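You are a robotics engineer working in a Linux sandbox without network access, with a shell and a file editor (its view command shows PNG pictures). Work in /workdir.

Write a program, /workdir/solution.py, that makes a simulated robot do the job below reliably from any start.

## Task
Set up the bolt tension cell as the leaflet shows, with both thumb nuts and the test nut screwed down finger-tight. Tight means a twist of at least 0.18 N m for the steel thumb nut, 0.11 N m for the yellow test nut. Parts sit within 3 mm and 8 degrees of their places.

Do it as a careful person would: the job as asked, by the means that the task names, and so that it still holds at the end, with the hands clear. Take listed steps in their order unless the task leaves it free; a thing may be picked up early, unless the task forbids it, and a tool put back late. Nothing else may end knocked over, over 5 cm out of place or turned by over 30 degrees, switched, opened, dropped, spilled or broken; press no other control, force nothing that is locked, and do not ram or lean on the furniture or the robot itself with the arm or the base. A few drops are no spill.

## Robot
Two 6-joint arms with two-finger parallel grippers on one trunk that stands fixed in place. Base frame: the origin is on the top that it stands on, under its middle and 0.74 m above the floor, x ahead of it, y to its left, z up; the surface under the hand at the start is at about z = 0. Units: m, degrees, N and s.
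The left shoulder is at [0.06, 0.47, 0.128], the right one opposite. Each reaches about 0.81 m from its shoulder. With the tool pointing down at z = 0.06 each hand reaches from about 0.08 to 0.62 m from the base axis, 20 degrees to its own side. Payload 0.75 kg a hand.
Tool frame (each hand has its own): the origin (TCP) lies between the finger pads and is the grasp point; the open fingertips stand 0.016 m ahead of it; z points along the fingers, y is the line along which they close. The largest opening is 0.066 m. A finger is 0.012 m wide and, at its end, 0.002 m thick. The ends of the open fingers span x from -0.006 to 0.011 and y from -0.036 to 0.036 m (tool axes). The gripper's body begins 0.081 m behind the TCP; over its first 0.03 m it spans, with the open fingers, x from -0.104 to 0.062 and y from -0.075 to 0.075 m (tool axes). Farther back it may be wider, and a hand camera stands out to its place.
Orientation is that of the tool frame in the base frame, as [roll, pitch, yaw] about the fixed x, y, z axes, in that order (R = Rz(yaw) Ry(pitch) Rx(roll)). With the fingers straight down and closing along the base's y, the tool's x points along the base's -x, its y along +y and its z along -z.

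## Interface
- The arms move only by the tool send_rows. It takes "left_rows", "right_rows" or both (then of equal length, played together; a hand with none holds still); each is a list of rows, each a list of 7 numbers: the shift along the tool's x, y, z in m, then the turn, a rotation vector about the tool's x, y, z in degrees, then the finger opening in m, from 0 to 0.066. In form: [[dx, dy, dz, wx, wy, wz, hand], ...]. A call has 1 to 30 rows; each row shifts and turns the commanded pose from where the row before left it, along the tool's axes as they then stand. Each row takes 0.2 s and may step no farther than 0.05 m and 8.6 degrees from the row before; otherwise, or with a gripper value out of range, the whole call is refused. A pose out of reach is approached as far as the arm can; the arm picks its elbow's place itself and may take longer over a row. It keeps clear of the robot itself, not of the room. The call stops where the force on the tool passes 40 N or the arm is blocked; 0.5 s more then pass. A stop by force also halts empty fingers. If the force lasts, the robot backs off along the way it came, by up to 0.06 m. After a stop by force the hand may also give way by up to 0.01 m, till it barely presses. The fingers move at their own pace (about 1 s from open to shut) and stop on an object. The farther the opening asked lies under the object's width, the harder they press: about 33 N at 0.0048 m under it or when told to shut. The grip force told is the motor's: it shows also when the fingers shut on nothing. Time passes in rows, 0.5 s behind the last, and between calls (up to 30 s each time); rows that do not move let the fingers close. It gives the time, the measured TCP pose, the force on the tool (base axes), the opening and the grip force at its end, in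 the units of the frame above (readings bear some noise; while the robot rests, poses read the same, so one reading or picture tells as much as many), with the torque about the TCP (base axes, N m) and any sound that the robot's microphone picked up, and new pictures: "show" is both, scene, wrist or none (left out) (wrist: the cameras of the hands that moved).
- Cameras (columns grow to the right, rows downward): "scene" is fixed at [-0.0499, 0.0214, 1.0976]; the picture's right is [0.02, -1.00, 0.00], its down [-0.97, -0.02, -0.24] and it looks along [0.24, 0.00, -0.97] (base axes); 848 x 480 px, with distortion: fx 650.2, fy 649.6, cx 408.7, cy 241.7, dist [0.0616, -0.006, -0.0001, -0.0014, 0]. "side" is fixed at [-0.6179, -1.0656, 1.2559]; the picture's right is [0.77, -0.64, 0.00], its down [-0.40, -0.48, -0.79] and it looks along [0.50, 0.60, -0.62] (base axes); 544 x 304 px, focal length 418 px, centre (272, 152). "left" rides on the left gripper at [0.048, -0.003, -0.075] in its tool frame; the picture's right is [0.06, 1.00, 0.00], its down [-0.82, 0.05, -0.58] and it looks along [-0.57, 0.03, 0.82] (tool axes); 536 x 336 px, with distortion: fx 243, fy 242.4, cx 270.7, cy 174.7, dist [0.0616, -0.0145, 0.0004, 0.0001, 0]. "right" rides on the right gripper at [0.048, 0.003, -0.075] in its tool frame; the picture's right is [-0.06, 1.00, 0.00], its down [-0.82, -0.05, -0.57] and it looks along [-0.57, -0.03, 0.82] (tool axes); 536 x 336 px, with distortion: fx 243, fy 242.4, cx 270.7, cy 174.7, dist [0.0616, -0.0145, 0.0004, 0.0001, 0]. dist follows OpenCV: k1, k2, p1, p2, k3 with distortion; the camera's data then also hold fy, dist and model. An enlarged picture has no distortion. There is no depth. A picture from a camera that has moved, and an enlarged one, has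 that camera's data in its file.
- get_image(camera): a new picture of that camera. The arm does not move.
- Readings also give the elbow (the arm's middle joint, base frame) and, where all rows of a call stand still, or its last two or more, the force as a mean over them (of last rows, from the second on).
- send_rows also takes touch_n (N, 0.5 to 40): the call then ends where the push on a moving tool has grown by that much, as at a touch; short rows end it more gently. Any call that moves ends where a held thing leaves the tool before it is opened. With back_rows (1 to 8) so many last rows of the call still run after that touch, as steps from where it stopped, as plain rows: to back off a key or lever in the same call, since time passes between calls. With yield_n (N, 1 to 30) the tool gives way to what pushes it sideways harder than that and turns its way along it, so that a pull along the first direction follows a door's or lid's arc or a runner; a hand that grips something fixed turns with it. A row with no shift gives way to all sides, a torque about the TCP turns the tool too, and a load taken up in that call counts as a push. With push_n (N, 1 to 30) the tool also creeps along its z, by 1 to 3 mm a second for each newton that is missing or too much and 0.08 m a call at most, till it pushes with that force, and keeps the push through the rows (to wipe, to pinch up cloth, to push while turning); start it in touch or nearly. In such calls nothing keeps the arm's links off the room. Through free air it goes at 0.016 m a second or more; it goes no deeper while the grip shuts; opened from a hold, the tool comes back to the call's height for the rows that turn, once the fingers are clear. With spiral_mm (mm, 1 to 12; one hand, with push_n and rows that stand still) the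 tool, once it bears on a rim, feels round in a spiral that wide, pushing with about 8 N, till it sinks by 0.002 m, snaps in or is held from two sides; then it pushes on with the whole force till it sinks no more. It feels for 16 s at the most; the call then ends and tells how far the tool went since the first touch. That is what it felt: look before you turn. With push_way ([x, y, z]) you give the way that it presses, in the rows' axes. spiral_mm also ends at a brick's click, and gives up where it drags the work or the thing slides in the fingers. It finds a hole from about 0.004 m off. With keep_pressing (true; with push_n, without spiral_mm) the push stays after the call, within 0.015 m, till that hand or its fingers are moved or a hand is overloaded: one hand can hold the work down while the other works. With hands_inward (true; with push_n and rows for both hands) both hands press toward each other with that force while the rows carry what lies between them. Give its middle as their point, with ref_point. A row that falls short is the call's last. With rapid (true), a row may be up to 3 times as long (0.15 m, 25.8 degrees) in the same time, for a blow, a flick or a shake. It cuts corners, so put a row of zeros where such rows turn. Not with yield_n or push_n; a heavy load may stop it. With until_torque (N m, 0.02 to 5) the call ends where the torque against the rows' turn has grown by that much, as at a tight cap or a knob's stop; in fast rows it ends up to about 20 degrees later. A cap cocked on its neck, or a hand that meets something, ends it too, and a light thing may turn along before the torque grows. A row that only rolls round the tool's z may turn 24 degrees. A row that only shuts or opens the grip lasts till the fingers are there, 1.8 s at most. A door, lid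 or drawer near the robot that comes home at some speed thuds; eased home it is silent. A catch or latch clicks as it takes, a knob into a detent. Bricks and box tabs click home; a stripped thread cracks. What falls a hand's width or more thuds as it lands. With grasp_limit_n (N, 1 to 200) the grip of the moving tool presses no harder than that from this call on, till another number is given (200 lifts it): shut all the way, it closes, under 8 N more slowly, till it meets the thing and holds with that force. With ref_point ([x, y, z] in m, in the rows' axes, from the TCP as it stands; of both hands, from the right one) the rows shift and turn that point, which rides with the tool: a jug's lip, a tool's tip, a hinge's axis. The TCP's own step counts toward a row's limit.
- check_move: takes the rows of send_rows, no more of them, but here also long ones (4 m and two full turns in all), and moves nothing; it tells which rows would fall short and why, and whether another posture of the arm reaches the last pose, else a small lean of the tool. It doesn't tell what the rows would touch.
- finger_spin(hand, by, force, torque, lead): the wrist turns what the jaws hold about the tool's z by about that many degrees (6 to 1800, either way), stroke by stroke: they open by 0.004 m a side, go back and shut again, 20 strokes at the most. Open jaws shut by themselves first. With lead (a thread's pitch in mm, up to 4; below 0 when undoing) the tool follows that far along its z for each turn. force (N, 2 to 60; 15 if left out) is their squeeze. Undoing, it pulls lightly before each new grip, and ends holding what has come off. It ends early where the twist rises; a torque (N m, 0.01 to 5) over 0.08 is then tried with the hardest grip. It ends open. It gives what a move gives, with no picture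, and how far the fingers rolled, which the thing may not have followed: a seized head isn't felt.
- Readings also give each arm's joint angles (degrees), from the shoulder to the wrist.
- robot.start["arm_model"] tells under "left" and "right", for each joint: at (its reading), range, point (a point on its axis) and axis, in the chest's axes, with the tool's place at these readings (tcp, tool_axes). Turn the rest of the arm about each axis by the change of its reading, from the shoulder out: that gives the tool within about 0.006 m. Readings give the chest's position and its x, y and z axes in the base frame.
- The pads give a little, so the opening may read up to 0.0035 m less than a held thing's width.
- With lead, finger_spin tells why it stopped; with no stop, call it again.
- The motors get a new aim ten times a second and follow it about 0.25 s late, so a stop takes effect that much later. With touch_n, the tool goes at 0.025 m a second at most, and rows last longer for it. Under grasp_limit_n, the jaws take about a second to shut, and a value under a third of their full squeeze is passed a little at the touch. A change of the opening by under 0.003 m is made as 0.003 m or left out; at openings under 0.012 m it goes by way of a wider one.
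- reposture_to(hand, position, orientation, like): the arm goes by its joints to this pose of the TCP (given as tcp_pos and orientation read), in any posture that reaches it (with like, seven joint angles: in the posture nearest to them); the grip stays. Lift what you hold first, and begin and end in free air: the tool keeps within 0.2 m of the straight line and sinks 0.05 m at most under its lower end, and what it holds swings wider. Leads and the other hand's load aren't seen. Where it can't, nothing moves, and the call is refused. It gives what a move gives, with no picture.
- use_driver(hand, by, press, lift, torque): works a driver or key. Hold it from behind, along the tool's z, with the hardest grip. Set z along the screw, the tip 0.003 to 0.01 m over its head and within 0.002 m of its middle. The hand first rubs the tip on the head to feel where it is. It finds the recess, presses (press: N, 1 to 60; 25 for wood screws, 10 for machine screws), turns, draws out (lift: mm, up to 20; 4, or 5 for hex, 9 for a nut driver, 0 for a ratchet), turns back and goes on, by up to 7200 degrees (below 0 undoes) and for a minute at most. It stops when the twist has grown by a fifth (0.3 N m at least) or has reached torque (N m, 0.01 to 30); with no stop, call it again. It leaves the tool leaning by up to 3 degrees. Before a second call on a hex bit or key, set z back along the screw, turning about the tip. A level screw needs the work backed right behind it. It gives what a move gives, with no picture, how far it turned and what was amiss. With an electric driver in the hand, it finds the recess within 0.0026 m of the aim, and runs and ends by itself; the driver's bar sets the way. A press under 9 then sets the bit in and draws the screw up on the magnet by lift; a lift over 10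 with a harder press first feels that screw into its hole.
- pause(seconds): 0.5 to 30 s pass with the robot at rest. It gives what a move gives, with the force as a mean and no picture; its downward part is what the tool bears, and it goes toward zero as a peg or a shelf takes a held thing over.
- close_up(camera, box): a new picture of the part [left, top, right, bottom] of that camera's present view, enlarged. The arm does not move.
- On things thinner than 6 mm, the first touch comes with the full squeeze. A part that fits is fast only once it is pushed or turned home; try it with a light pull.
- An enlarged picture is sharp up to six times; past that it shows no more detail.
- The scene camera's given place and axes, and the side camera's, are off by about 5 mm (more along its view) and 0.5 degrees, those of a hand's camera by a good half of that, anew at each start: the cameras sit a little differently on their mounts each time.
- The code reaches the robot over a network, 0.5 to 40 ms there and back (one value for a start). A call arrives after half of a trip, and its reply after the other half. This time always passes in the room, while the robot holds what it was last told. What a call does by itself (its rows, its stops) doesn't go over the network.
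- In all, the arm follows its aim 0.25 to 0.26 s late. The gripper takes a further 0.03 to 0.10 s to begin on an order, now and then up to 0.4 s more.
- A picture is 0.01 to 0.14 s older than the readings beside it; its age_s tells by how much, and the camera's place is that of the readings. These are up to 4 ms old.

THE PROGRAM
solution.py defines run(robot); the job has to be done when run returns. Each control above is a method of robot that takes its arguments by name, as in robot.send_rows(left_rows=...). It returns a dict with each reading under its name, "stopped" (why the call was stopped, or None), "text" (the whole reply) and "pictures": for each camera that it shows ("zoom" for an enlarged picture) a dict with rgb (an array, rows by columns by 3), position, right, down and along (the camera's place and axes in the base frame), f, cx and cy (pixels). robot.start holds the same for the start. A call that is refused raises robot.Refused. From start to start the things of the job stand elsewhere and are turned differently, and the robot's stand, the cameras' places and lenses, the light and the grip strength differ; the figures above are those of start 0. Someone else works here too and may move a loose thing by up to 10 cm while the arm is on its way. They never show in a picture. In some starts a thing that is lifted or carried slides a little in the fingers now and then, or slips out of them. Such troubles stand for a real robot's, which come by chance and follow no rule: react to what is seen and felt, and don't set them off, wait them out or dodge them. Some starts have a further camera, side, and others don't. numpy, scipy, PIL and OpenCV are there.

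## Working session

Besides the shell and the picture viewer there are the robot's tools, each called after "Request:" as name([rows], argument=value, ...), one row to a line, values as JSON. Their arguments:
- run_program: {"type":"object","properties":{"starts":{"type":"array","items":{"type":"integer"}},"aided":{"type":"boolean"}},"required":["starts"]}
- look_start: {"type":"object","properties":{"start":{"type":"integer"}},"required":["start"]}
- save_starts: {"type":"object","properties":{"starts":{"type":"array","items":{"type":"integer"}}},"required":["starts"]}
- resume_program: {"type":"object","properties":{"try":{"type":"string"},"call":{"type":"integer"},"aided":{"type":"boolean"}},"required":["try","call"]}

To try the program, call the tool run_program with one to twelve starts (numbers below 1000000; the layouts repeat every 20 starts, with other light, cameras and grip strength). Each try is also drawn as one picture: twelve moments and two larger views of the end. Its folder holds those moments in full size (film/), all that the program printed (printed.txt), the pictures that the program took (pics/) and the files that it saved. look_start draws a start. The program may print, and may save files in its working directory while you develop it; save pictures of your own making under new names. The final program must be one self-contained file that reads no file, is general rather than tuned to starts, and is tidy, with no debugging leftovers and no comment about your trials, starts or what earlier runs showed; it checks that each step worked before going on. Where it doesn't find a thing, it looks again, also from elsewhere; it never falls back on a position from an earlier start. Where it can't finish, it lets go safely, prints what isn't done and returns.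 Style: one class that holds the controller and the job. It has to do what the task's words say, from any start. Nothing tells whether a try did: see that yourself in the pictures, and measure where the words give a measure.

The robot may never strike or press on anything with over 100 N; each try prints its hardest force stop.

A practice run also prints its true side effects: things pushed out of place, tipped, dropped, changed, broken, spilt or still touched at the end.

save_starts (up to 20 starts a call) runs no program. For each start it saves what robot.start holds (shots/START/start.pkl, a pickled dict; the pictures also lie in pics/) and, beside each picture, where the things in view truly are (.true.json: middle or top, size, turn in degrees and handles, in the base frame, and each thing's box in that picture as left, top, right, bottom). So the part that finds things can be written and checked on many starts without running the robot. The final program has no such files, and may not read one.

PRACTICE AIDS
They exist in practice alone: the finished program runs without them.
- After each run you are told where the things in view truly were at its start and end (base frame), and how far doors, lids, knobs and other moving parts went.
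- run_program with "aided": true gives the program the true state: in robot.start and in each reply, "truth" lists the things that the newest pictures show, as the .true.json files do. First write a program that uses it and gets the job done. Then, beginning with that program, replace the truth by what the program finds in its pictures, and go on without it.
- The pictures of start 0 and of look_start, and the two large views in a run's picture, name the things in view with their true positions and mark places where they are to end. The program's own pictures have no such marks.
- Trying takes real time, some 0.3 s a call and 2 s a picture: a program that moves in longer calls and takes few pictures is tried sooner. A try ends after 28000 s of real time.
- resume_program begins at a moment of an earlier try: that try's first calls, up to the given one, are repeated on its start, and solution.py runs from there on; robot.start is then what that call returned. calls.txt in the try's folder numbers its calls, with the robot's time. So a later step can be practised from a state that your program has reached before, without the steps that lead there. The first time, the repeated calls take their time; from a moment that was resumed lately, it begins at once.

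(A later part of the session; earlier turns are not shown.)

```bash
cd /workdir; cat src/finder.py; sed -n 1,250p src/job.py
```

```text
from core import *
from shapes import *
from robot_model import *

# ------------------------------------------------------------------ finding things in pictures


def crop_box(whole, focus, across):
    """The part of a view that shows about `across` mm, top to bottom, around a point."""
    share = np.clip(across * whole.f / np.linalg.norm(focus - whole.T[:3, 3]) / whole.size[1], 0.18, 1)
    half = whole.size / 2 * share
    middle = np.clip(project(whole, focus), half, whole.size - half)
    return np.r_[middle - half, middle + half].tolist()


def from_above(view):
    """The table as if seen from far above, 2 mm to a pixel, with the point that each pixel shows."""
    eye = frame(np.array([[0, -1.0, 0], [-1, 0, 0], [0, 0, -1]]), (300, 0, 1e5))
    top = view_of(np.zeros((320, 680, 3)), 5e4, np.array([340.0, 160]), eye)
    top.points = back_project(top, np.dstack(np.meshgrid(*map(np.arange, top.size))), BOARD_TOP)
    pixels = project(view, top.points)
    top.rgb = lookup(view.rgb, pixels)
    top.seen = ((pixels > 0) & (pixels < view.size)).all(2)
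    if view.shadow is not None:
        top.seen &= lookup(view.shadow, pixels) == 0
    return top


def reduced(view, scale):
    rgb = cv2.resize(view.rgb, None, fx=scale, fy=scale, interpolation=cv2.INTER_AREA)
    return view_of(rgb, view.f * scale, (view.centre + 0.5) * scale - 0.5, view.T)


def search_board(view):
    """The rough pose of the board with the base on it."""
    top, trials = from_above(view), []
    for yaw in np.arange(-120, -59, 1.0):
        T = shift(300) @ spin(Z, yaw)
        edges = [visible_edges(top, body_of(form, T)) for form in (BOARD, BASE)]
        pixels, normals = np.vstack([e.pixels for e in edges]), np.vstack([e.normals for e in edges])
        score, (u, v) = best_shifts(top, pixels, normals, 120, 2.0)[0]
        trials.append((score, yaw, shift(-2 * v, -2 * u) @ T))
    return max(trials)[2]


def blobs(view, board, leaflet, before=None):
    """Points where something small stands out from its surroundings or from an earlier view, likeliest first."""
    top = from_above(view)
    tone = smoothed(top, 0.7)
    odd = np.linalg.norm(tone - cv2.medianBlur(np.clip(tone, 0, 255).astype(np.uint8), 41), axis=2)
    odd = np.minimum(odd, 70)
    if before is not None:
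        odd += 3 * np.minimum(np.linalg.norm(tone - smoothed(from_above(before), 0.7), axis=2), 50)
    odd = cv2.GaussianBlur(odd * top.seen, (0, 0), 2.5) - 0.5 * cv2.GaussianBlur(odd * top.seen, (0, 0), 12)
    rows, columns = np.nonzero((odd == cv2.dilate(odd, np.ones((13, 13)))) & (odd > 5) & top.seen)
    points = top.points[rows, columns]
    rank = odd[rows, columns] / (1 + np.maximum(gap(board, points) - 40, 0) / (25 if before is None else 150))
    rank[hidden(leaflet, points + 25 * Z, view.T[:3, 3])] *= 0.15
    return points[np.argsort(-rank)]


def covers(body, point, eye, margin=7):
    """Whether the line of sight to a point on the board passes through a body or close by."""
    return gap(body, point + np.outer(np.arange(-12, 110, 4), eye - point) / eye[2]).min() < margin


def resting_height(kind, T, ground, under=False):
    """How high a part's middle is when it is lowered in this pose till it touches something.
    It comes from above all things, unless it may lie `under` them."""
    points = apply(T, kind.hull)
    floor = np.zeros(len(points))
    for body in ground:
        local = apply(inverse(body.T), points)
        for z0, z1, outer, holes in body.shape.solids:
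            over = (outside(outer, local) < -1.5) & np.all([outside(h, local) > 1.5 for h in holes], 0)
            if not under or z0 < local[:, 2].max():
                floor[over] = np.maximum(floor[over], (points[:, 2] + (z1 - local[:, 2]) * body.T[2, 2])[over])
    return T[2, 3] + (floor - points[:, 2]).max()


def at_rest(kind, T, eye, ground, under):
    """The pose moved along the line of sight to the lowest place where it is in view and nothing is in its way."""
    def at(height):
        return frame(T[:3, :3], eye + (T[:3, 3] - eye) * (height - eye[2]) / (T[2, 3] - eye[2]))

    def is_covered(pose):
        return np.any([hidden(body, apply(pose, kind.hull[::3]), eye) for body in ground], 0).mean() > 0.75

    height = resting_height(kind, T, [])
    while height < 130 and (resting_height(kind, at(height), ground, under) > height + 1 or is_covered(at(height))):
        height += 2
    return at(min(height + 1, resting_height(kind, at(height), ground, under)))


def ways_to_lie(kind, board, point, leaning):
    """Orientations that a part may have here: on any of its faces, tipped over the board's edge,
    or, if `leaning`, propped up on anything."""
    ways = [spin(Z, yaw) @ face for face, yaws in kind.faces for yaw in yaws]
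    local = apply(inverse(board.T), point)
    edges = ((-X * np.sign(local[1]), abs(local[1]) - 130), (Y * np.sign(local[0]), abs(local[0]) - 400))
    axes = [board.T[:3, :3] @ axis for axis, beyond in edges if -10 < beyond < kind.radius + 10]
    ways += [spin(axis, lean) @ spin(Z, yaw) for axis in axes for lean in (15, 30) for yaw in kind.faces[0][1]]
    if leaning:
        leans = (15, 32, 50, 70) if kind.flips else (15, 32, 50, 70, 112, 135, 160)
        ways += [spin(Z, way) @ spin(Y, lean) @ spin(Z, yaw - way) for way in range(0, 360, 12 if kind is BOLT else 30)
                 for lean in leans for yaw in kind.faces[0][1][::5 if kind is BOLT else 3]]
    return ways


def mute(view, bodies, sigma):
    """Takes the edges of known things out of a view's edge field."""
    mask = np.zeros(view.rgb.shape[:2], np.uint8)
    for body in bodies:
        column, row = np.rint(visible_edges(view, body, bodies, 1.0).pixels).astype(int).T
        mask[row, column] = 1
    edge_field(view, sigma)[cv2.dilate(mask, np.ones((5, 5))) > 0] = 0


def warmth(view, points):
    """How yellow or orange the picture is within the outline of these points: a low and a high value."""
    mask = np.zeros(view.rgb.shape[:2], np.uint8)
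    cv2.fillConvexPoly(mask, cv2.convexHull(np.clip(project(view, points), -3e4, 3e4).astype(np.int32)), 1)
    red, _, blue = view.rgb[mask > 0].astype(float).T
    return np.percentile((red - blue) / (red + blue + 10), [30, 70]) if len(red) else np.zeros(2)


def recognise(view, point, kinds, ground, wood, awkward=False):
    """The part that best explains the edges near a point, or None. `ground` starts with the board, and `wood`
    is the board's warmth. An `awkward` part may also lean on something or lie under it."""
    eye = view.T[:3, 3]
    sharpness = view.f / np.linalg.norm(point - eye)
    coarse = reduced(view, min(1.5 / sharpness, 1))
    near = [b for b in ground if gap(b, point + 10 * Z) < 150]
    mute(coarse, near, 1.0)
    mute(view, near, 1.0)
    level = at_rest(WASHER, frame(p=point), eye, near, awkward)[2, 3] + 8
    guesses = []
    for kind in kinds:
        found = []
        for way in ways_to_lie(kind, ground[0], point, awkward):
            body = body_of(kind.shape, frame(way[:3, :3], back_project(view, project(view, point), level)))
            edges = visible_edges(coarse, body)
            if len(edges.pixels) > 12:
                score, move = best_shifts(coarse, edges.pixels, edges.normals, 1.5 * (8 + kind.radius), 1.0)[0]
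                body.T[:3, 3] = back_project(coarse, project(coarse, body.T[:3, 3]) + move, level)
                found.append(((score - 0.15) * len(edges.pixels) ** 0.5, kind, body))
        found = sorted(found, key=lambda g: -g[0])[:5 if awkward else 3]
        guesses += [g for g in found if covers(g[2], point, eye, 9)]
    best = None
    for _, kind, body in sorted(guesses, key=lambda g: -g[0])[:10]:
        part = body_of(kind.shape, at_rest(kind, body.T, eye, near, awkward), spread(2, 2, 0, 6, 6, 8))
        low, high = warmth(view, apply(part.T, kind.hull)) - wood
        if high < 0.03 if kind.warm else low > -0.08:
            continue
        windows = sharpness * np.array([1.3, 0.8, 0.45, 0.3])
        fit([view], [part], None, windows, near)
        flat = body_of(kind.shape, at_rest(kind, levelled(kind, part.T), eye, near, awkward), spread(2, 2, 0, 0, 0, 8))
        fit([view], [flat], None, windows[1:], near)
        for trial, doubt in ((flat, 0.25), (part, 0.32)):
            trial.kind, trial.T = kind, at_rest(kind, trial.T, eye, near, awkward)
            trial.match, count = likeness([view], trial, near)
            trial.score = (trial.match - doubt) * (count / sharpness) ** 0.5
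            if best is None or trial.score > best.score:
                best = trial
    return best


def look_alikes(kind, T):
    """Poses that may be taken for this one from above: leaning on something, or upside down."""
    leaning = [nudge(np.r_[0.3 * kind.radius * Z, turn(Z * way * DEG) @ X * 20 * DEG], T[:3, 3]) @ T
               for way in range(0, 360, 45)]
    return leaning + [T @ spin(X, 180)] * (not kind.flips and kind is not BOLT)


def levelled(kind, T):
    """The pose set flat on the face that is nearest to the ground."""
    up = T[2, :3]
    ups = [face[2, :3] for face, _ in kind.faces]
    options = [turn(Z * a * DEG) @ u for u in ups for a in range(0, 360, kind.step)]
    if kind.step <= 15:
        options = [np.r_[unit(up[:2] + 1e-9) * np.hypot(*u[:2]), u[2]] for u in ups]
    if kind.flips:
        options += [-u for u in options]
    flat = max(options, key=lambda u: u @ up)
    return T @ frame(turn_onto(flat, up))


def standard_pose(kind, T):
    """Of the poses that look the same, one with z up if it can be, and for a round part with y level."""
    if kind.flips and T[2, 2] < 0:
        T = T @ spin(X, 180)
    return T @ spin(Z, np.arctan2(T[2, 1], T[2, 0]) / DEG) if kind.step <= 15 and 8 < tilt(T) < 172 else T
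from core import *
from shapes import *
from robot_model import *
from finder import *

# ------------------------------------------------------------------ the job

HOVER = 3.5
GRIP_POINT = np.array([0, 0, 11.0])
ROLL_BACK, ROLL_ON = -160, 140
SEEN, CLEARLY_SEEN = 0.4, 0.58
LAST_RESORT = 25
SEATING_TORQUE, SPARE_TORQUE = 0.08, 0.1


class Trouble(Exception):
    """A step did not go as planned."""


class TensionCellJob:
    """Drives both arms, keeps track of the parts and builds the cell."""

    def __init__(self, robot):
        self.robot = robot
        self.arms = {side: Record(side=side, opening=WIDEST, lag=np.zeros((2, 6)), mount=None, held=None, grip=None,
                                  errors=np.zeros(len(ERROR_SIZES)), doubt=np.diag(ERROR_SIZES ** 2),
                                  seen_at=None, parked=False, way_out=Z) for side in SHOULDERS}
        self.note(robot.start)
        for side, arm in self.arms.items():
            arm.command = arm.reading
            arm.given_mount = inverse(arm.reading) @ make_view(robot.start['pictures'][side]).T
        self.board = self.base = self.leaflet = self.overview = None
        self.stand = body_of(STAND, np.eye(4))
        self.furniture = [body_of(TABLE, np.eye(4)), self.stand]
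        self.steps = leaflet_steps()
        self.parts, self.not_there, self.crowded = [], [], {}
        self.setbacks, self.chance = 0, np.random.default_rng(0)

    def say(self, *words):
        pass

    # -------------------------------------------------------------- moving

    def note(self, reply):
        for side, arm in self.arms.items():
            R = Rotation.from_euler('xyz', reply[side + '_orientation'], degrees=True).as_matrix()
            arm.reading = frame(R, 1000 * np.array(reply[side + '_tcp_pos']))
            arm.q, arm.posture = joints_for(side, arm.reading), list(reply[side + '_joint angles'])
            arm.width = 1000 * reply[side + '_grip_width']
            arm.twist = -np.dot(reply[side + '_moment'], R[:, 2])
        return reply

    def true_pose(self, arm, reading=None):
        """Where the tool really is, by what the hand camera has taught about this arm."""
        reading = arm.reading if reading is None else reading
        return nudge(error_terms(arm.side, joints_for(arm.side, reading)) @ arm.errors, reading[:3, 3]) @ reading

    def reading_for(self, arm, pose):
        reading = pose
        for _ in range(4):
            reading = nudge(difference(pose, self.true_pose(arm, reading)), reading[:3, 3]) @ reading
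        return reading

    def reachable(self, arm, pose):
        return self.true_pose(arm, within_reach(arm.side, self.reading_for(arm, pose)))

    def rows_to(self, arm, *commands):
        """Rows through these commanded poses, rounded as the robot rounds them."""
        rows = []
        for goal in commands:
            start, step = arm.command, difference(goal, arm.command)
            n = int(max(np.linalg.norm(step[:3]) / 45, np.linalg.norm(step[3:]) / (8 * DEG))) + 1
            for k in range(n):
                row = inverse(arm.command) @ blend(start, goal, (k + 1) / n)
                rows.append(self.row(arm, row[:3, 3], turn_vector(row[:3, :3]) / DEG))
        return rows

    def rows_rolling(self, arm, degrees, pace):
        n = int(abs(degrees) / pace) + 1
        return [self.row(arm, np.zeros(3), Z * degrees / n) for _ in range(n)]

    def row(self, arm, move, twist):
        move, twist = np.round(move, 1), np.round(twist, 2)
        arm.command = arm.command @ frame(turn(twist * DEG), move)
        return [*(move / 1000).tolist(), *twist.tolist(), arm.opening / 1000]

    def play(self, arm, rows, **options):
        """Returns whether the torque that was asked for ended the rows; raises at any other stop."""
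        for first in range(0, len(rows), 30):
            reply = self.note(self.robot.send_rows(**{arm.side + '_rows': rows[first:first + 30]}, **options))
            if reply['stopped'] or 'commanded pose is now' in reply['text']:
                if 'left the tool' in reply['text']:
                    self.lose(arm)
                self.anchor(arm)
                if 'torque grew' in reply['text']:
                    return True
                raise Trouble(f"the {arm.side} arm stopped: {reply['stopped']}")
        return False

    def send(self, arm, commands):
        self.play(arm, self.rows_to(arm, *commands))

    def anchor(self, arm):
        """Sets the command outright to one that holds the arm where it is."""
        arm.command = self.lead(arm, arm.q, 0)
        angles = Rotation.from_matrix(arm.command[:3, :3]).as_euler('xyz', degrees=True)
        self.note(self.robot.reposture_to(hand=arm.side, position=(arm.command[:3, 3] / 1000).tolist(),
                                          orientation=angles.tolist(), like=arm.posture))

    def lead(self, arm, q, way):
        """The command that brings the joints to q when they turn this way (-1, 1, or 0 to hold)."""
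        lag = joint_lag(arm.side, q, arm.held.kind.mass if arm.held else 0) + arm.lag
        return chain(arm.side, q + lag.mean(0) + way * (lag[1] - lag[0]) / 2)[0]

    def learn_lag(self, arm, q, way):
        short = np.clip(q - arm.q, -0.6 * DEG, 0.6 * DEG) * (np.abs(way) > 0.9)
        arm.lag = 0.95 * arm.lag + short * np.where([way < 0, way > 0], 0.35, 0.2)

    def follow(self, arm, goals, speed):
        """Goes through true poses in straight lines at about `speed` mm a row."""
        start, q, commands = arm.reading, arm.q, []
        for goal in goals:
            end = self.reading_for(arm, goal)
            q0, q1 = q, joints_for(arm.side, end)
            if joint_room(q1) < min(joint_room(q0), 0) - 4:
                raise Trouble(f"a pose is out of the {arm.side} arm's reach")
            n = int(max(np.linalg.norm(difference(end, start)[:3]), 4 * np.abs(q1 - q0).max() / DEG) / speed) + 1
            shares = np.arange(1, n + 1) / n
            for share in shares if n < 3 else np.r_[0.3 / n, shares[:-1], 1 - 0.4 / n, 1 - 0.1 / n, 1]:
                last, q = q, joints_for(arm.side, between(arm.side, start, end, share))
                way = np.where(np.abs(q1 - q0) > 0.12 * DEG, np.sign(q - last), 0)
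                commands.append(self.lead(arm, q, way))
            start = end
        self.send(arm, commands + commands[-1:])
        return q, way

    def creep(self, arm, goal, spot, within, tries, yaw_lever, height_share=0.25):
        """Brings a spot of the tool's frame to its goal. Any joint that turns scatters a little,
        so each correction uses only those that are worth it. Returns the weighted miss in mm."""
        weights = np.array([1, 1, height_share, 20, 20, yaw_lever])
        for attempt in range(tries + 1):
            now = self.true_pose(arm) @ frame(p=spot)
            miss = difference(goal @ frame(p=spot), now) * weights
            self.say('   creep', miss / weights * [1, 1, 1, 57.3, 57.3, 57.3], round(np.linalg.norm(miss), 2))
            if np.linalg.norm(miss) < within or attempt == tries:
                break
            _, points, axes = chain(arm.side, arm.q)
            J = np.array([np.r_[np.cross(a, now[:3, 3] - p), a] * weights for p, a in zip(points, axes)]).T
            scatter = (J ** 2).sum(0) * JOINT_SCATTER ** 2
            steps = [np.linalg.lstsq(J * used, miss, rcond=1e-6)[0] * used for used in JOINT_CHOICES]
            step = min(steps, key=lambda s: ((J @ s - miss) ** 2).sum() + scatter @ (s != 0))
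            q, way = arm.q + step, np.sign(step)
            n = 2 + int(np.linalg.norm(miss / weights) / 2)
            self.send(arm, [self.lead(arm, q - step * k / n, way) for k in range(n - 1, -1, -1)])
            self.learn_lag(arm, q, way)
        return np.linalg.norm(miss)

    def swung(self, arm, pose, height):
        """The pose that a turn of the shoulder alone makes of this one, so much higher."""
        _, points, axes = chain(arm.side, joints_for(arm.side, pose))
        angle = height / np.cross(axes[1], pose[:3, 3] - points[1])[2]
        return nudge(np.r_[0, 0, 0, axes[1] * angle], points[1]) @ pose

    def dip(self, arm, depth):
        """Lowers the tool by the shoulder alone, which keeps its aim best."""
        step = np.eye(6)[1] * (joints_for(arm.side, self.swung(arm, arm.reading, -depth)) - arm.q)
        n = 2 + int(depth / 1.2)
        self.send(arm, [self.lead(arm, arm.q + step * k / n, np.sign(step)) for k in range(n + 1)])

    def set_fingers(self, arm, opening):
        arm.opening = float(np.clip(opening, 0, WIDEST))
        self.send(arm, [arm.command] * 2)

    def relax(self, arm):
        self.send(arm, [self.lead(arm, arm.q, 0)] * 2)

    def obstacles(self, *skip):
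        return [b for b in self.furniture + self.parts if all(b is not s for s in skip)]

    def clearance(self, points, *skip):
        return min(gap(b, points).min() for b in self.obstacles(*skip))

    def travel(self, arm, goal, speed=22):
        """Rises as far as the things on the way demand, crosses over and sinks to the goal."""
        for other in self.arms.values():
            if other is not arm and not other.parked:
                self.park(other)
        arm.parked = False
        self.cross(arm, goal, speed)

    def rise(self, arm, height):
        self.follow(arm, [self.reachable(arm, frame(p=height * arm.way_out) @ self.true_pose(arm))], 6)

    def cross(self, arm, goal, speed):
        """Passes in front of the robot's stand and over all else, and keeps above the tallest loose part
        all the way, since any of them may have been moved."""
        start = self.true_pose(arm)
        arm.lag, arm.way_out = arm.lag / 2, Z
        points = hand_points(max(arm.width, arm.opening))
        if arm.held:
            points = np.vstack([points, apply(arm.grip, arm.held.kind.hull)])
        q0, q1 = joints_for(arm.side, [start, goal])
        n = 3 + int(max(np.linalg.norm((goal - start)[:2, 3]) / 12, np.abs(q1 - q0).max() / DEG / 8))
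        poses = np.array([between(arm.side, start, goal, share) for share in np.linspace(0, 1, n)])
        obstacles = self.obstacles(arm.held, self.stand)
        if np.linalg.norm((goal - start)[:2, 3]) > 40:
            tops = [apply(p.T, p.kind.hull)[:, 2].max() for p in self.parts if not p.fitted and p is not arm.held]
            obstacles.append(body_of(TABLE, shift(z=min(max(tops, default=0), 80) - 8)))
        bends, forward = arch(np.r_[0, detours(poses, points, [self.stand], X, 40)[1:-1], 0])
        poses[:, 0, 3] += forward
        crests, lifts = arch(detours(poses, points, obstacles, Z, 12))
        corners = [self.reachable(arm, raised(poses[k], lifts[k])) for k in sorted(bends | crests) if lifts[k] + forward[k] > 0]
        self.follow(arm, corners + [goal], speed)
        if np.linalg.norm((self.true_pose(arm) - goal)[:3, 3]) > 15:
            raise Trouble(f'something holds the {arm.side} arm up')

    def park(self, arm):
        side = np.sign(SHOULDERS[arm.side][1])
        self.cross(arm, shift(250, side * 680, 230) @ spin(Z, side * 45) @ DOWN, 28)
        arm.parked = True

    # -------------------------------------------------------------- looking with a hand

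    def hand_view(self, arm, focus=None, across=70):
        """A picture of the hand camera, whole or enlarged around a point, placed by the arm's model."""
        whole = make_view(self.robot.start['pictures'][arm.side])
        box = [0, 0, *whole.size.tolist()]
        if focus is not None:
            whole.T = self.true_pose(arm) @ arm.mount
            box = crop_box(whole, focus, across)
        view = make_view(self.robot.close_up(camera=arm.side, box=box)['pictures']['zoom'])
        if arm.mount is not None:
            view.T = arm.mount
            shadow = np.zeros(view.rgb.shape[:2], np.uint8)
            for outline in both_fingers(FINGER_SHADOW, max(arm.width - 1.5, 0)):
                cv2.fillPoly(shadow, [np.clip(project(view, outline), -3e4, 3e4).astype(np.int32)], 1)
            reach = int(2 + view.f / 150)
            view.shadow = cv2.dilate(shadow, np.ones((2 * reach + 1,) * 2))
            view.between = arm.width / 2 - 0.5
            view.hand = inverse(arm.mount)
            view.T = self.true_pose(arm) @ arm.mount
        return view

    def find_mount(self, arm):
        """Measures the camera's place on the hand from the fingers' outlines at three openings."""
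        shots = []
        for opening in (WIDEST, 40, 18):
            self.set_fingers(arm, opening)
            view = self.hand_view(arm)
            view.T = arm.given_mount
```

```bash
cd /workdir; sed -n 250,640p src/job.py
```

```text
            view.T = arm.given_mount
            edges = [e for f in both_fingers(FINGER, arm.width) for e in zip(f, f[1:])]
            view.only = body_of(shape({'lines': edges}), np.eye(4))
            shots.append(view)
        camera = body_of(None, arm.given_mount, spread(3, 3, 3, 0.3, 0.3, 0.3))
        fit(shots, [v.only for v in shots], camera, (10, 8, 5, 3, 2, 1.2, 0.8))
        arm.mount = camera.T
        self.say('mount', difference(camera.T, arm.given_mount) * [1, 1, 1, 57.3, 57.3, 57.3], agreement(shots, [v.only for v in shots]))
        self.set_fingers(arm, WIDEST)

    def look(self, arm, subject=None, focus=None, across=70):
        """Takes pictures, and from them the pose of what the hand holds, of the hand and of the subject."""
        views = [self.hand_view(arm)] + ([] if focus is None else [self.hand_view(arm, focus, across)])
        if arm.held:
            self.fit_held(arm, views)
        if not self.fit_hand(arm, views, subject, 0):
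            self.fit_hand(arm, views, subject, np.diag(BOARD_PUSHED ** 2))
        for view in views:
            view.T = self.true_pose(arm) @ arm.mount
        if arm.held:
            arm.held.T = self.held_pose(arm)
        return views

    def fit_hand(self, arm, views, subject, more_doubt):
        """Updates the arm's errors, as a Kalman filter does; returns False if the views tell against the fit."""
        moved = 90 if arm.seen_at is None else np.linalg.norm(arm.q - arm.seen_at) / DEG
        keep = np.r_[np.ones(len(ERROR_SIZES) - 6), [0.95 * np.exp(-moved / 25)] * 6]
        arm.errors = arm.errors * keep
        arm.doubt = arm.doubt * np.outer(keep, keep) + np.diag((1 - keep ** 2) * ERROR_SIZES ** 2)
        arm.seen_at = arm.q
        terms, before = error_terms(arm.side, arm.q), arm.doubt + more_doubt
        doubt = terms @ before @ terms.T
        guess = self.true_pose(arm)
        carried = [body_of(arm.held.shape, guess @ arm.grip)] if arm.held else []
        trials = []
        for start in self.hand_starts(arm, views[0], guess, doubt, carried):
            hand = body_of(None, start, np.linalg.cholesky(doubt), guess)
            bodies = [body_of(b.shape, b.T, b.free, b.prior) for b in self.landmarks(arm)]
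            for view in views:
                view.T = start @ arm.mount
            fit(views[:1], bodies, hand, (6, 4, 2.5), carried, 5)
            trials.append((agreement(views[:1], bodies, carried)[0], len(trials), hand, bodies))
        _, _, hand, bodies = max(trials)
        for view in views:
            view.T = hand.T @ arm.mount
        carried = [body_of(arm.held.shape, hand.T @ arm.grip)] if arm.held else []
        fit(views, bodies, hand, (3, 1.8, 1.1, 0.8), carried)
        score, count = agreement(views, bodies, carried)
        self.say('  look', arm.side, round(score, 2), count, difference(hand.T, guess) * [1, 1, 1, 57.3, 57.3, 57.3], np.sqrt(np.diag(hand.covariance)) * [1, 1, 1, 57.3, 57.3, 57.3])
        if score < 0.48:
            return count < 1000
        gain = before @ terms.T @ np.linalg.inv(doubt)
        arm.errors = arm.errors + gain @ difference(hand.T, guess)
        arm.doubt = before - 0.95 * gain @ (doubt - hand.covariance) @ gain.T
        for known, fitted in zip(self.landmarks(arm), bodies):
            if known is subject:
                known.T = fitted.T
        return True

    def landmarks(self, arm):
        return [self.board, self.base] + [p for p in self.parts if p is not arm.held]

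    def hand_starts(self, arm, view, guess, doubt, carried):
        """Poses to start the fit from; a pose that is much in doubt is first searched for in the picture."""
        sizes = np.sqrt(np.diag(doubt))
        reach = 2.5 * view.f * (np.linalg.norm(sizes[:2]) / (guess[2, 3] + 60) + np.linalg.norm(sizes[3:5]))
        starts = [guess]
        for roll in (-4, 0, 4) if sizes[5] > DEG else (0,) if reach > 8 else ():
            view.T = guess @ arm.mount @ spin(Z, roll)
            bodies = self.landmarks(arm)
            edges = [visible_edges(view, b, bodies + carried, 4) for b in bodies]
            pixels, normals = np.vstack([e.pixels for e in edges]), np.vstack([e.normals for e in edges])
            if len(pixels) > 20:
                for _, (u, v) in best_shifts(view, pixels, normals, min(reach, 45), 2.0, 2):
                    starts.append(view.T @ frame(turn(np.array([v, -u, 0]) / view.f)) @ inverse(arm.mount))
        return starts

    def fit_held(self, arm, views):
        """Measures how the part sits in the fingers, where it may have slid or swung."""
        tool = self.true_pose(arm)
        free = spread(1.5, 0.5, 1.0, 1.0, 3, 2, tool)
        part = best_fit(views, arm.held.shape, [tool @ arm.grip], free)
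        if part.match < CLEARLY_SEEN:
            slides = [tool @ nudge(np.array([x, 0, z, 0, swing * DEG, 0]), GRIP_POINT) @ arm.grip
                      for x in (0, -4, 4) for z in (0, -3, 3, 6, 10) for swing in (0, -12, 12)]
            slid = best_fit(views, arm.held.shape, slides, free)
            part = slid if slid.match > part.match + 0.1 else part
        self.say('  held', round(part.match, 2), difference(inverse(tool) @ part.T, arm.grip) * [1, 1, 1, 57.3, 57.3, 57.3])
        if part.match < 0.3:
            raise Trouble(f'the {arm.held.kind.name} is not seen in the fingers')
        arm.grip = inverse(tool) @ part.T

    def inspect(self, arm, part, across, guesses=(), rest=None, rivals=()):
        """Looks at a part, which is where it was thought to be or at one of the guesses, or else is given up.
        A rival pose has to look clearly better. The pose `rest` is taken if it is near and looks as good."""
        views = self.look(arm, part, part.T[:3, 3], across)
        others = [b for b in self.landmarks(arm) if b is not part]
        found = best_fit(views, part.shape, [part.T, *guesses], part.free, others)
        self.say('  inspect', part.kind.name, round(found.match, 2), difference(found.T, part.T) * [1, 1, 1, 57.3, 57.3, 57.3])
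        if rivals:
            rival = best_fit(views, part.shape, rivals, spread(2, 2, 2, 8, 8, 5), others)
            self.say('  rival', round(rival.match, 2), round(rival.score, 1), round(found.score, 1), round(tilt(rival.T)))
            found = rival if rival.score > 1.15 * found.score and rival.match > 0.5 else found
        if found.match < SEEN:
            self.give_up(part, 'is not where it was expected')
        if rest is not None and abs(found.T[2, 3] - rest[2, 3]) < 2.2:
            resting = best_fit(views, part.shape, [rest], spread(1, 1, 0.05, 0.1, 0.1, 3), others)
            self.say('  resting', round(resting.match, 2), difference(resting.T, found.T) * [1, 1, 1, 57.3, 57.3, 57.3])
            if resting.match > found.match - 0.05:
                part.T = part.prior = found.T = resting.T
        if np.linalg.norm(difference(found.T, part.T) * [1, 1, 1, 10, 10, 10]) > 2:
            part.T = part.prior = found.T

    def calibrate(self, arm):
        """Learns the arm's errors from views of the board in different postures."""
        side = np.sign(SHOULDERS[arm.side][1])
        y = self.base.T[1, 3]
        for k, (x, out, z, yaw, pitch) in enumerate(((300, 110, 170, 0, 0), (300, 110, 170, -60, 0), (300, 230, 150, 50, 0),
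                                                    (370, 290, 130, -40, -20), (230, 280, 130, -90, 15), (300, 90, 150, -60, -20))):
            self.travel(arm, shift(x, side * max(side * y + out, 60), z) @ spin(Z, side * yaw) @ spin(Y, pitch) @ DOWN)
            if k == 0:
                self.find_mount(arm)
            self.look(arm)

    # -------------------------------------------------------------- looking for the parts

    def scene_view(self, focus):
        box = crop_box(self.overview, focus, 0)
        view = make_view(self.robot.close_up(camera='scene', box=box)['pictures']['zoom'])
        view.T = self.overview.T
        return view

    def find_board(self):
        """Takes an overview and fits the scene camera to the board, whose first pose fixes the map."""
        for _ in range(3):
            view = make_view(self.robot.get_image(camera='scene')['pictures']['scene'])
            camera = body_of(None, view.T, spread(5, 5, 8, 0.5, 0.5, 0.5))
            board = body_of(shape(vars(BOARD), vars(BASE)), search_board(view), spread(30, 30, 0, 0, 0, 3))
            fit([view], [board], None, (4, 2.5))
            fit([view], [board], camera, (3, 1.8, 1.1, 0.8))
            self.say('board', board.T[:3, 3], agreement([view], [board]))
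            if agreement([view], [board])[0] > SEEN:
                break
        else:
            raise Trouble('the board with the base is not seen')
        if self.board is None:
            self.board, self.base = body_of(BOARD, board.T), body_of(BASE, board.T)
            self.leaflet = body_of(LEAFLET, board.T @ LEAFLET_ON_BOARD, spread(8, 20, 0, 0, 0, 1.5))
            fit([view], [self.leaflet], None, (10, 6, 3, 1.5))
            self.furniture += [self.board, self.base, self.leaflet]
        view.T = self.board.T @ inverse(board.T) @ view.T
        self.overview = view

    def missing(self):
        """The kinds of which fewer parts are known than the cell needs."""
        kinds = {s.kind.name: s.kind for s in self.steps}.values()
        return [k for k in kinds if sum(p.kind is k for p in self.parts) < sum(s.kind is k for s in self.steps)]

    def remember(self, part):
        part.T = part.prior = standard_pose(part.kind, part.T)
        lean = 0.3 if tilt(part.T) < 1 else 3
        part.free, part.fitted = spread(1.5, 1.5, lean / 2, lean, lean, 2), False
        self.forget(part)
        self.parts.append(part)
        self.say(' found', part.kind.name, part.T[:3, 3], round(tilt(part.T)), round(getattr(part, 'match', 0), 2))

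    def forget(self, part):
        self.parts = [p for p in self.parts if p is not part]

    def give_up(self, part, reason):
        self.forget(part)
        self.not_there.append(part)
        raise Trouble(f'the {part.kind.name} {reason}')

    def lose(self, arm):
        self.forget(arm.held)
        arm.held = None

    def is_behind_robot(self, point, eye):
        sight = np.linspace(point, eye, 60)
        joints = [[*chain(arm.side, arm.q)[1], arm.reading[:3, 3]] for arm in self.arms.values() if arm.parked]
        links = np.vstack([np.linspace(points[:-1], points[1:], 12).reshape(-1, 3) for points in joints])
        return gap(self.stand, sight).min() < 12 or np.linalg.norm(sight[:, None] - links, axis=2).min() < 55

    def search(self, whole, enlarge, tries, before=None):
        """Goes through what stands out in a view till no part is missing, first for parts that lie flat,
        then for those in awkward places. Doubtful finds come last."""
        def is_new(part):
            return (any(part.kind is k for k in self.missing())
                    and all(gap(p, part.T[:3, 3]) > 2 or p.fitted for p in self.parts))

        def unexplained(count):
            fresh = (point for point in points[:tries] if self.missing()
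                     and not any(covers(p, point, eye) for p in self.parts if not p.fitted))
            return islice(fresh, count)

        eye, doubtful = whole.T[:3, 3], []
        points = [p for p in blobs(whole, self.board, self.leaflet, before) if not self.is_behind_robot(p, eye)]
        wood = warmth(whole, apply(self.board.T, np.c_[rectangle(700, 200), [BOARD_TOP] * 4])).mean()
        for awkward, count in ((False, tries), (True, 12)):
            for point in unexplained(count):
                part = recognise(enlarge(point), point, self.missing(), [self.board, self.base, *self.parts], wood, awkward)
                self.say('   blob', point[:2], awkward, part and (part.kind.name, round(part.match, 2), round(part.score, 2), round(tilt(part.T))))
                if part is None or part.match < SEEN or hidden(self.leaflet, part.T[None, :3, 3], eye)[0]:
                    continue
                misses = sum(p.kind is part.kind and np.linalg.norm((p.T - part.T)[:3, 3]) < 12 for p in self.not_there)
                part.score /= 1 + misses
                if part.match > CLEARLY_SEEN + 0.08 * misses and is_new(part):
                    self.remember(part)
                else:
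                    doubtful.append(part)
        for part in sorted(doubtful, key=lambda p: -p.score):
            if is_new(part):
                self.remember(part)

    def survey(self):
        """With the arms out of the way, checks the known loose parts from above and looks for the others."""
        for arm in self.arms.values():
            if not arm.parked:
                self.park(arm)
        before = self.overview
        self.find_board()
        for part in [p for p in self.parts if not p.fitted]:
            others = [b for b in (self.board, self.base, *self.parts) if b is not part]
            seen = best_fit([self.scene_view(part.T[:3, 3])], part.shape, [part.T], part.free, others)
            self.say('   still', part.kind.name, round(seen.match, 2))
            if seen.match < SEEN:
                self.forget(part)
        self.search(self.overview, self.scene_view, 70, before)

    def search_cell(self, arm, step):
        """Looks whether the step's part is already somewhere between its entry and its seat."""
        views = self.look(arm, None, self.station(step, step.seat)[:3, 3], 110)
        part = best_fit(views, step.kind.shape, self.way_in(step), spread(1, 1, 1.5, 2, 2, 15), self.landmarks(arm))
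        self.say('  in the cell', round(part.match, 2), part.T[:3, 3])
        if part.match > 0.5:
            part.kind = step.kind
            self.remember(part)

    def sweep(self, step):
        """Looks for the step's part with the hand cameras, on the cell and all over the board."""
        for along in (0, 150, -150, 300, -300):
            for x in (260, 360):
                spot = np.array([x, self.board.T[1, 3] + along, 190])
                arm = self.arms['left' if spot[1] > 0 else 'right']
                self.travel(arm, self.reachable(arm, frame(DOWN[:3, :3], spot)))
                whole = self.look(arm)[0]
                self.search(whole, lambda point: self.hand_view(arm, point, 130), 8)
                if self.loose(step.kind):
                    return
        raise Trouble(f'the {step.kind.name} is not found')

    # -------------------------------------------------------------- planning

    def loose(self, kind):
        return [p for p in self.parts if p.kind is kind and not p.fitted]

    def guide(self, step):
        return next((p for p in self.parts if p.kind is step.guide and p.fitted), self.base)

    def station(self, step, height):
        """The pose of the step's part at this height on the axis that leads it in."""
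        axis = self.guide(step).T @ shift(step.x)
        return frame(self.base.T[:3, :3], axis[:3, 3] + axis[:3, 2] * (height - axis[2, 3]) / axis[2, 2])

    def seat(self, step):
        return self.base.T @ shift(step.x, 0, step.seat)

    def way_in(self, step):
        turns = range(0, 60, 20) if step.kind is TEST_NUT else [0]
        return [self.station(step, z) @ spin(Z, a) for z in np.arange(step.seat, step.entry + 2, 3) for a in turns]

    def has_arrived(self, part, step, short=1.5):
        """Whether a part is on its seat, or no more than `short` above it, or a nut anywhere on its thread."""
        T = inverse(self.seat(step)) @ part.T
        half = step.kind.step / 2
        turned = abs((np.arctan2(T[1, 0], T[0, 0]) / DEG + half) % step.kind.step - half)
        return (np.hypot(*T[:2, 3]) < 2.5 and tilt(T) < 6 and (turned < 8 or step.lead > 0)
                and -2 < T[2, 3] < (step.entry - step.seat + 0.5 if step.lead else short))

    def grasps(self, part, pitches, rises=(0, 2, 3.5), by_ends=False):
        """Tool poses in the part's frame, across it or also `by_ends`, each with the width it closes on and a cost.
        Pitched, higher, wider and off-centre ones cost more, and so do those whose fingers do not close level."""
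        kind, found = part.kind, []
        centred = len(pitches) == 1
        holds = [(shift(x, 0, kind.height / 2 - kind.depth + 4.5) @ spin(Z, yaw), width)
                 for yaw, width in kind.grips for x in ((0, -8, 8, -14, 14) if kind is PLATE else (0,))]
        holds += [(spin(X, side), kind.height) for side in (90, -90) if by_ends and kind.height < WIDEST - 12]
        for (hold, width), pitch in product(holds, pitches):
            pose = part.T @ hold @ spin(Y, pitch) @ DOWN @ shift(0 if centred else -1.5, 0, -GRIP_POINT[2])
            off_axis = 180 - tilt(pose) if by_ends else abs(pitch)
            cost = ((min(off_axis, 30) / 18) ** 2 + 20 * pose[2, 1] ** 2 + abs(hold[0, 3])
                    + 5 * (kind is TEST_NUT and width > kind.grips[0][1]))
            if pose[2, 2] < -0.5 and abs(pose[2, 1]) < (0.55 if tilt(part.T) < 45 else 0.3):
                found += [Record(T=inverse(part.T) @ raised(pose, rise), width=width, within=0.7 if centred else 1.2,
                                 cost=cost + 0.5 * rise, ways=None) for rise in rises]
        return found

    def crowding(self, part, pose, width):
        """A cost that grows as the open hand nears other things; to brush them is a last resort."""
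        key = (*np.round(pose[:3].ravel(), 1), width)
        if key not in self.crowded:
            points, body = apply(pose, hand_points(min(width + 12, WIDEST))), apply(pose, HAND_BODY)
            short = 0.5 - self.clearance(points, part)
            self.crowded[key] = (np.inf if short > 3 else (short > 0) * (LAST_RESORT + 10 * short)
                                 + 0.3 * max(6 - self.clearance(points + 6 * Z, part), 0) ** 2
                                 + 0.1 * max(8 - self.clearance(body, part), 0) ** 2
                                 + 0.01 * max(30 - gap(self.stand, body).min(), 0) ** 2)
        return self.crowded[key]

    def ways_out(self, part, grasp):
        """The clear ways, per mm of height, on which the hand can come and take the part away:
        straight up, or back along the fingers, as is needed where something is overhead."""
        if grasp.ways is None:
            pose = part.T @ grasp.T
            points = np.vstack([apply(pose, hand_points(min(grasp.width + 12, WIDEST))), apply(part.T, part.kind.hull)])
            paths = [(way, np.outer([15, 25, 25, 25], way) + np.outer([0, 0, 15, 30], Z))
                     for way in (Z, pose[:3, 2] / pose[2, 2])]
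            grasp.ways = [way for way, path in paths if self.clearance(points + path[:, None], part) > -1.5]
        return grasp.ways

    def plan(self, part, goals, grasps, lift):
        """The best arm, grasp and goal such that the hand gets to both ends and `lift` above them, or None.
        After setbacks chance has a say, so that what has failed is not simply repeated."""
        if not grasps:
            return None
        tools = np.array([g.T for g in grasps])
        picks, places = part.T @ tools, np.array(goals) @ tools[:, None]
        options = []
        for arm in self.arms.values():
            swing = np.abs(joints_for(arm.side, places)[..., 5] - joints_for(arm.side, picks)[:, None, 5])
            costs = ((self.strain(arm, picks, 45) + [g.cost for g in grasps])[:, None]
                     + self.strain(arm, places, lift) + 0.05 * swing + self.setbacks * self.chance.random((len(grasps), 1)))
            options += [(costs[i, j], arm, i, j) for i, j in zip(*np.nonzero(np.isfinite(costs)))]
        best = Record(cost=np.inf)
        for cost, arm, i, j in sorted(options, key=lambda o: o[0]):
            if cost >= best.cost:
                break
            cost += self.crowding(part, picks[i], grasps[i].width)
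            if cost < best.cost and not self.ways_out(part, grasps[i]):
                cost += 2 * LAST_RESORT
            if cost < best.cost:
                cost += self.crowding(part, places[i, j], grasps[i].width)
            if cost < best.cost:
                best = Record(cost=cost, arm=arm, start=part.T, grasp=grasps[i], goal=goals[j])
        return best if np.isfinite(best.cost) else None

    def strain(self, arm, poses, lift):
        """A cost that grows as poses, and those above them, near the arm's limits."""
        sample = frame(DOWN[:3, :3], poses.reshape(-1, 4, 4)[0, :3, 3])
        wrist_error = apply(self.reading_for(arm, sample), -LINKS[5]) - apply(sample, -LINKS[5])
        q = joints_for(arm.side, frame(p=wrist_error) @ np.array([poses, raised(poses, lift)]))
        room = joint_room(q).min(0)
        return np.where((room > 7) & (poses[..., 2, 2] < -0.5),
                        (np.maximum(28 - room, 0) / 12) ** 2 + 0.1 * q[0, ..., 5] ** 2, np.inf)

    def plan_fitting(self, part, step):
        if tilt(part.T) > 45:
            return None
        goals = [self.seat(step) @ spin(Z, a) for a in range(0, 360, part.kind.step)]
        grasps = self.grasps(part, (0,) if step.lead else (0, -10, 10, -20, 20))
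        return self.plan(part, goals, grasps, max(step.entry - step.seat + 25, 40))

    def free_places(self, part, ways, near):
        """Spot by spot on the board, the nearest to a point first, the poses just above it in which the part
        is turned one of these ways and has room for itself and the fingers."""
        things = [body_of(FITTINGS, self.board.T), self.base, self.leaflet] + [p for p in self.parts if p is not part]
        ways = np.array([frame(way[:3, :3]) for way in ways])
        hulls = np.array([apply(way, part.kind.hull) for way in ways])
        lifts = np.array([shift(z=4 - hull[:, 2].min()) for hull in hulls])
        grid = apply(self.board.T, list(product(range(-360, 361, 30), range(-105, 106, 30), [BOARD_TOP])))
        for spot in sorted(grid, key=lambda p: np.linalg.norm((p - near)[:2])):
            if min(gap(b, spot + 3 * Z) for b in things) > 24:
                footprints = hulls[:, ::3] * [1, 1, 0] + spot + 3 * Z
                room = np.min([gap(b, footprints) for b in things], (0, 2))
                on_board = outside(rectangle(800, 260), apply(inverse(self.board.T), footprints)).max(1) < -6
                free = on_board & (room > 18)
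                if free.any():
                    yield frame(p=spot) @ lifts[free] @ ways[free]

    def moves(self, part, step, grasps, faces):
        """A few plans that put the part on one of these faces at a free spot, with the cost of going on from there.
        On its side it is laid along the board, where there is room for the hand at both its ends."""
        plans, start = [], part.T
        ways = [spin(Z, yaw) @ face for face in faces for yaw in range(0, 360, 15)]
        places = self.free_places(part, [way for way in ways if abs(way[0, 2]) < 0.6], 215 * X)
        taking = self.plan(part, [raised(start, 20)], grasps, 20)
        for goals in islice(places, 60 if taking else 0):
            plan = self.plan(part, goals, grasps, 40)
            if plan and tilt(plan.goal) < 45:
                part.T = raised(plan.goal, -4)
```

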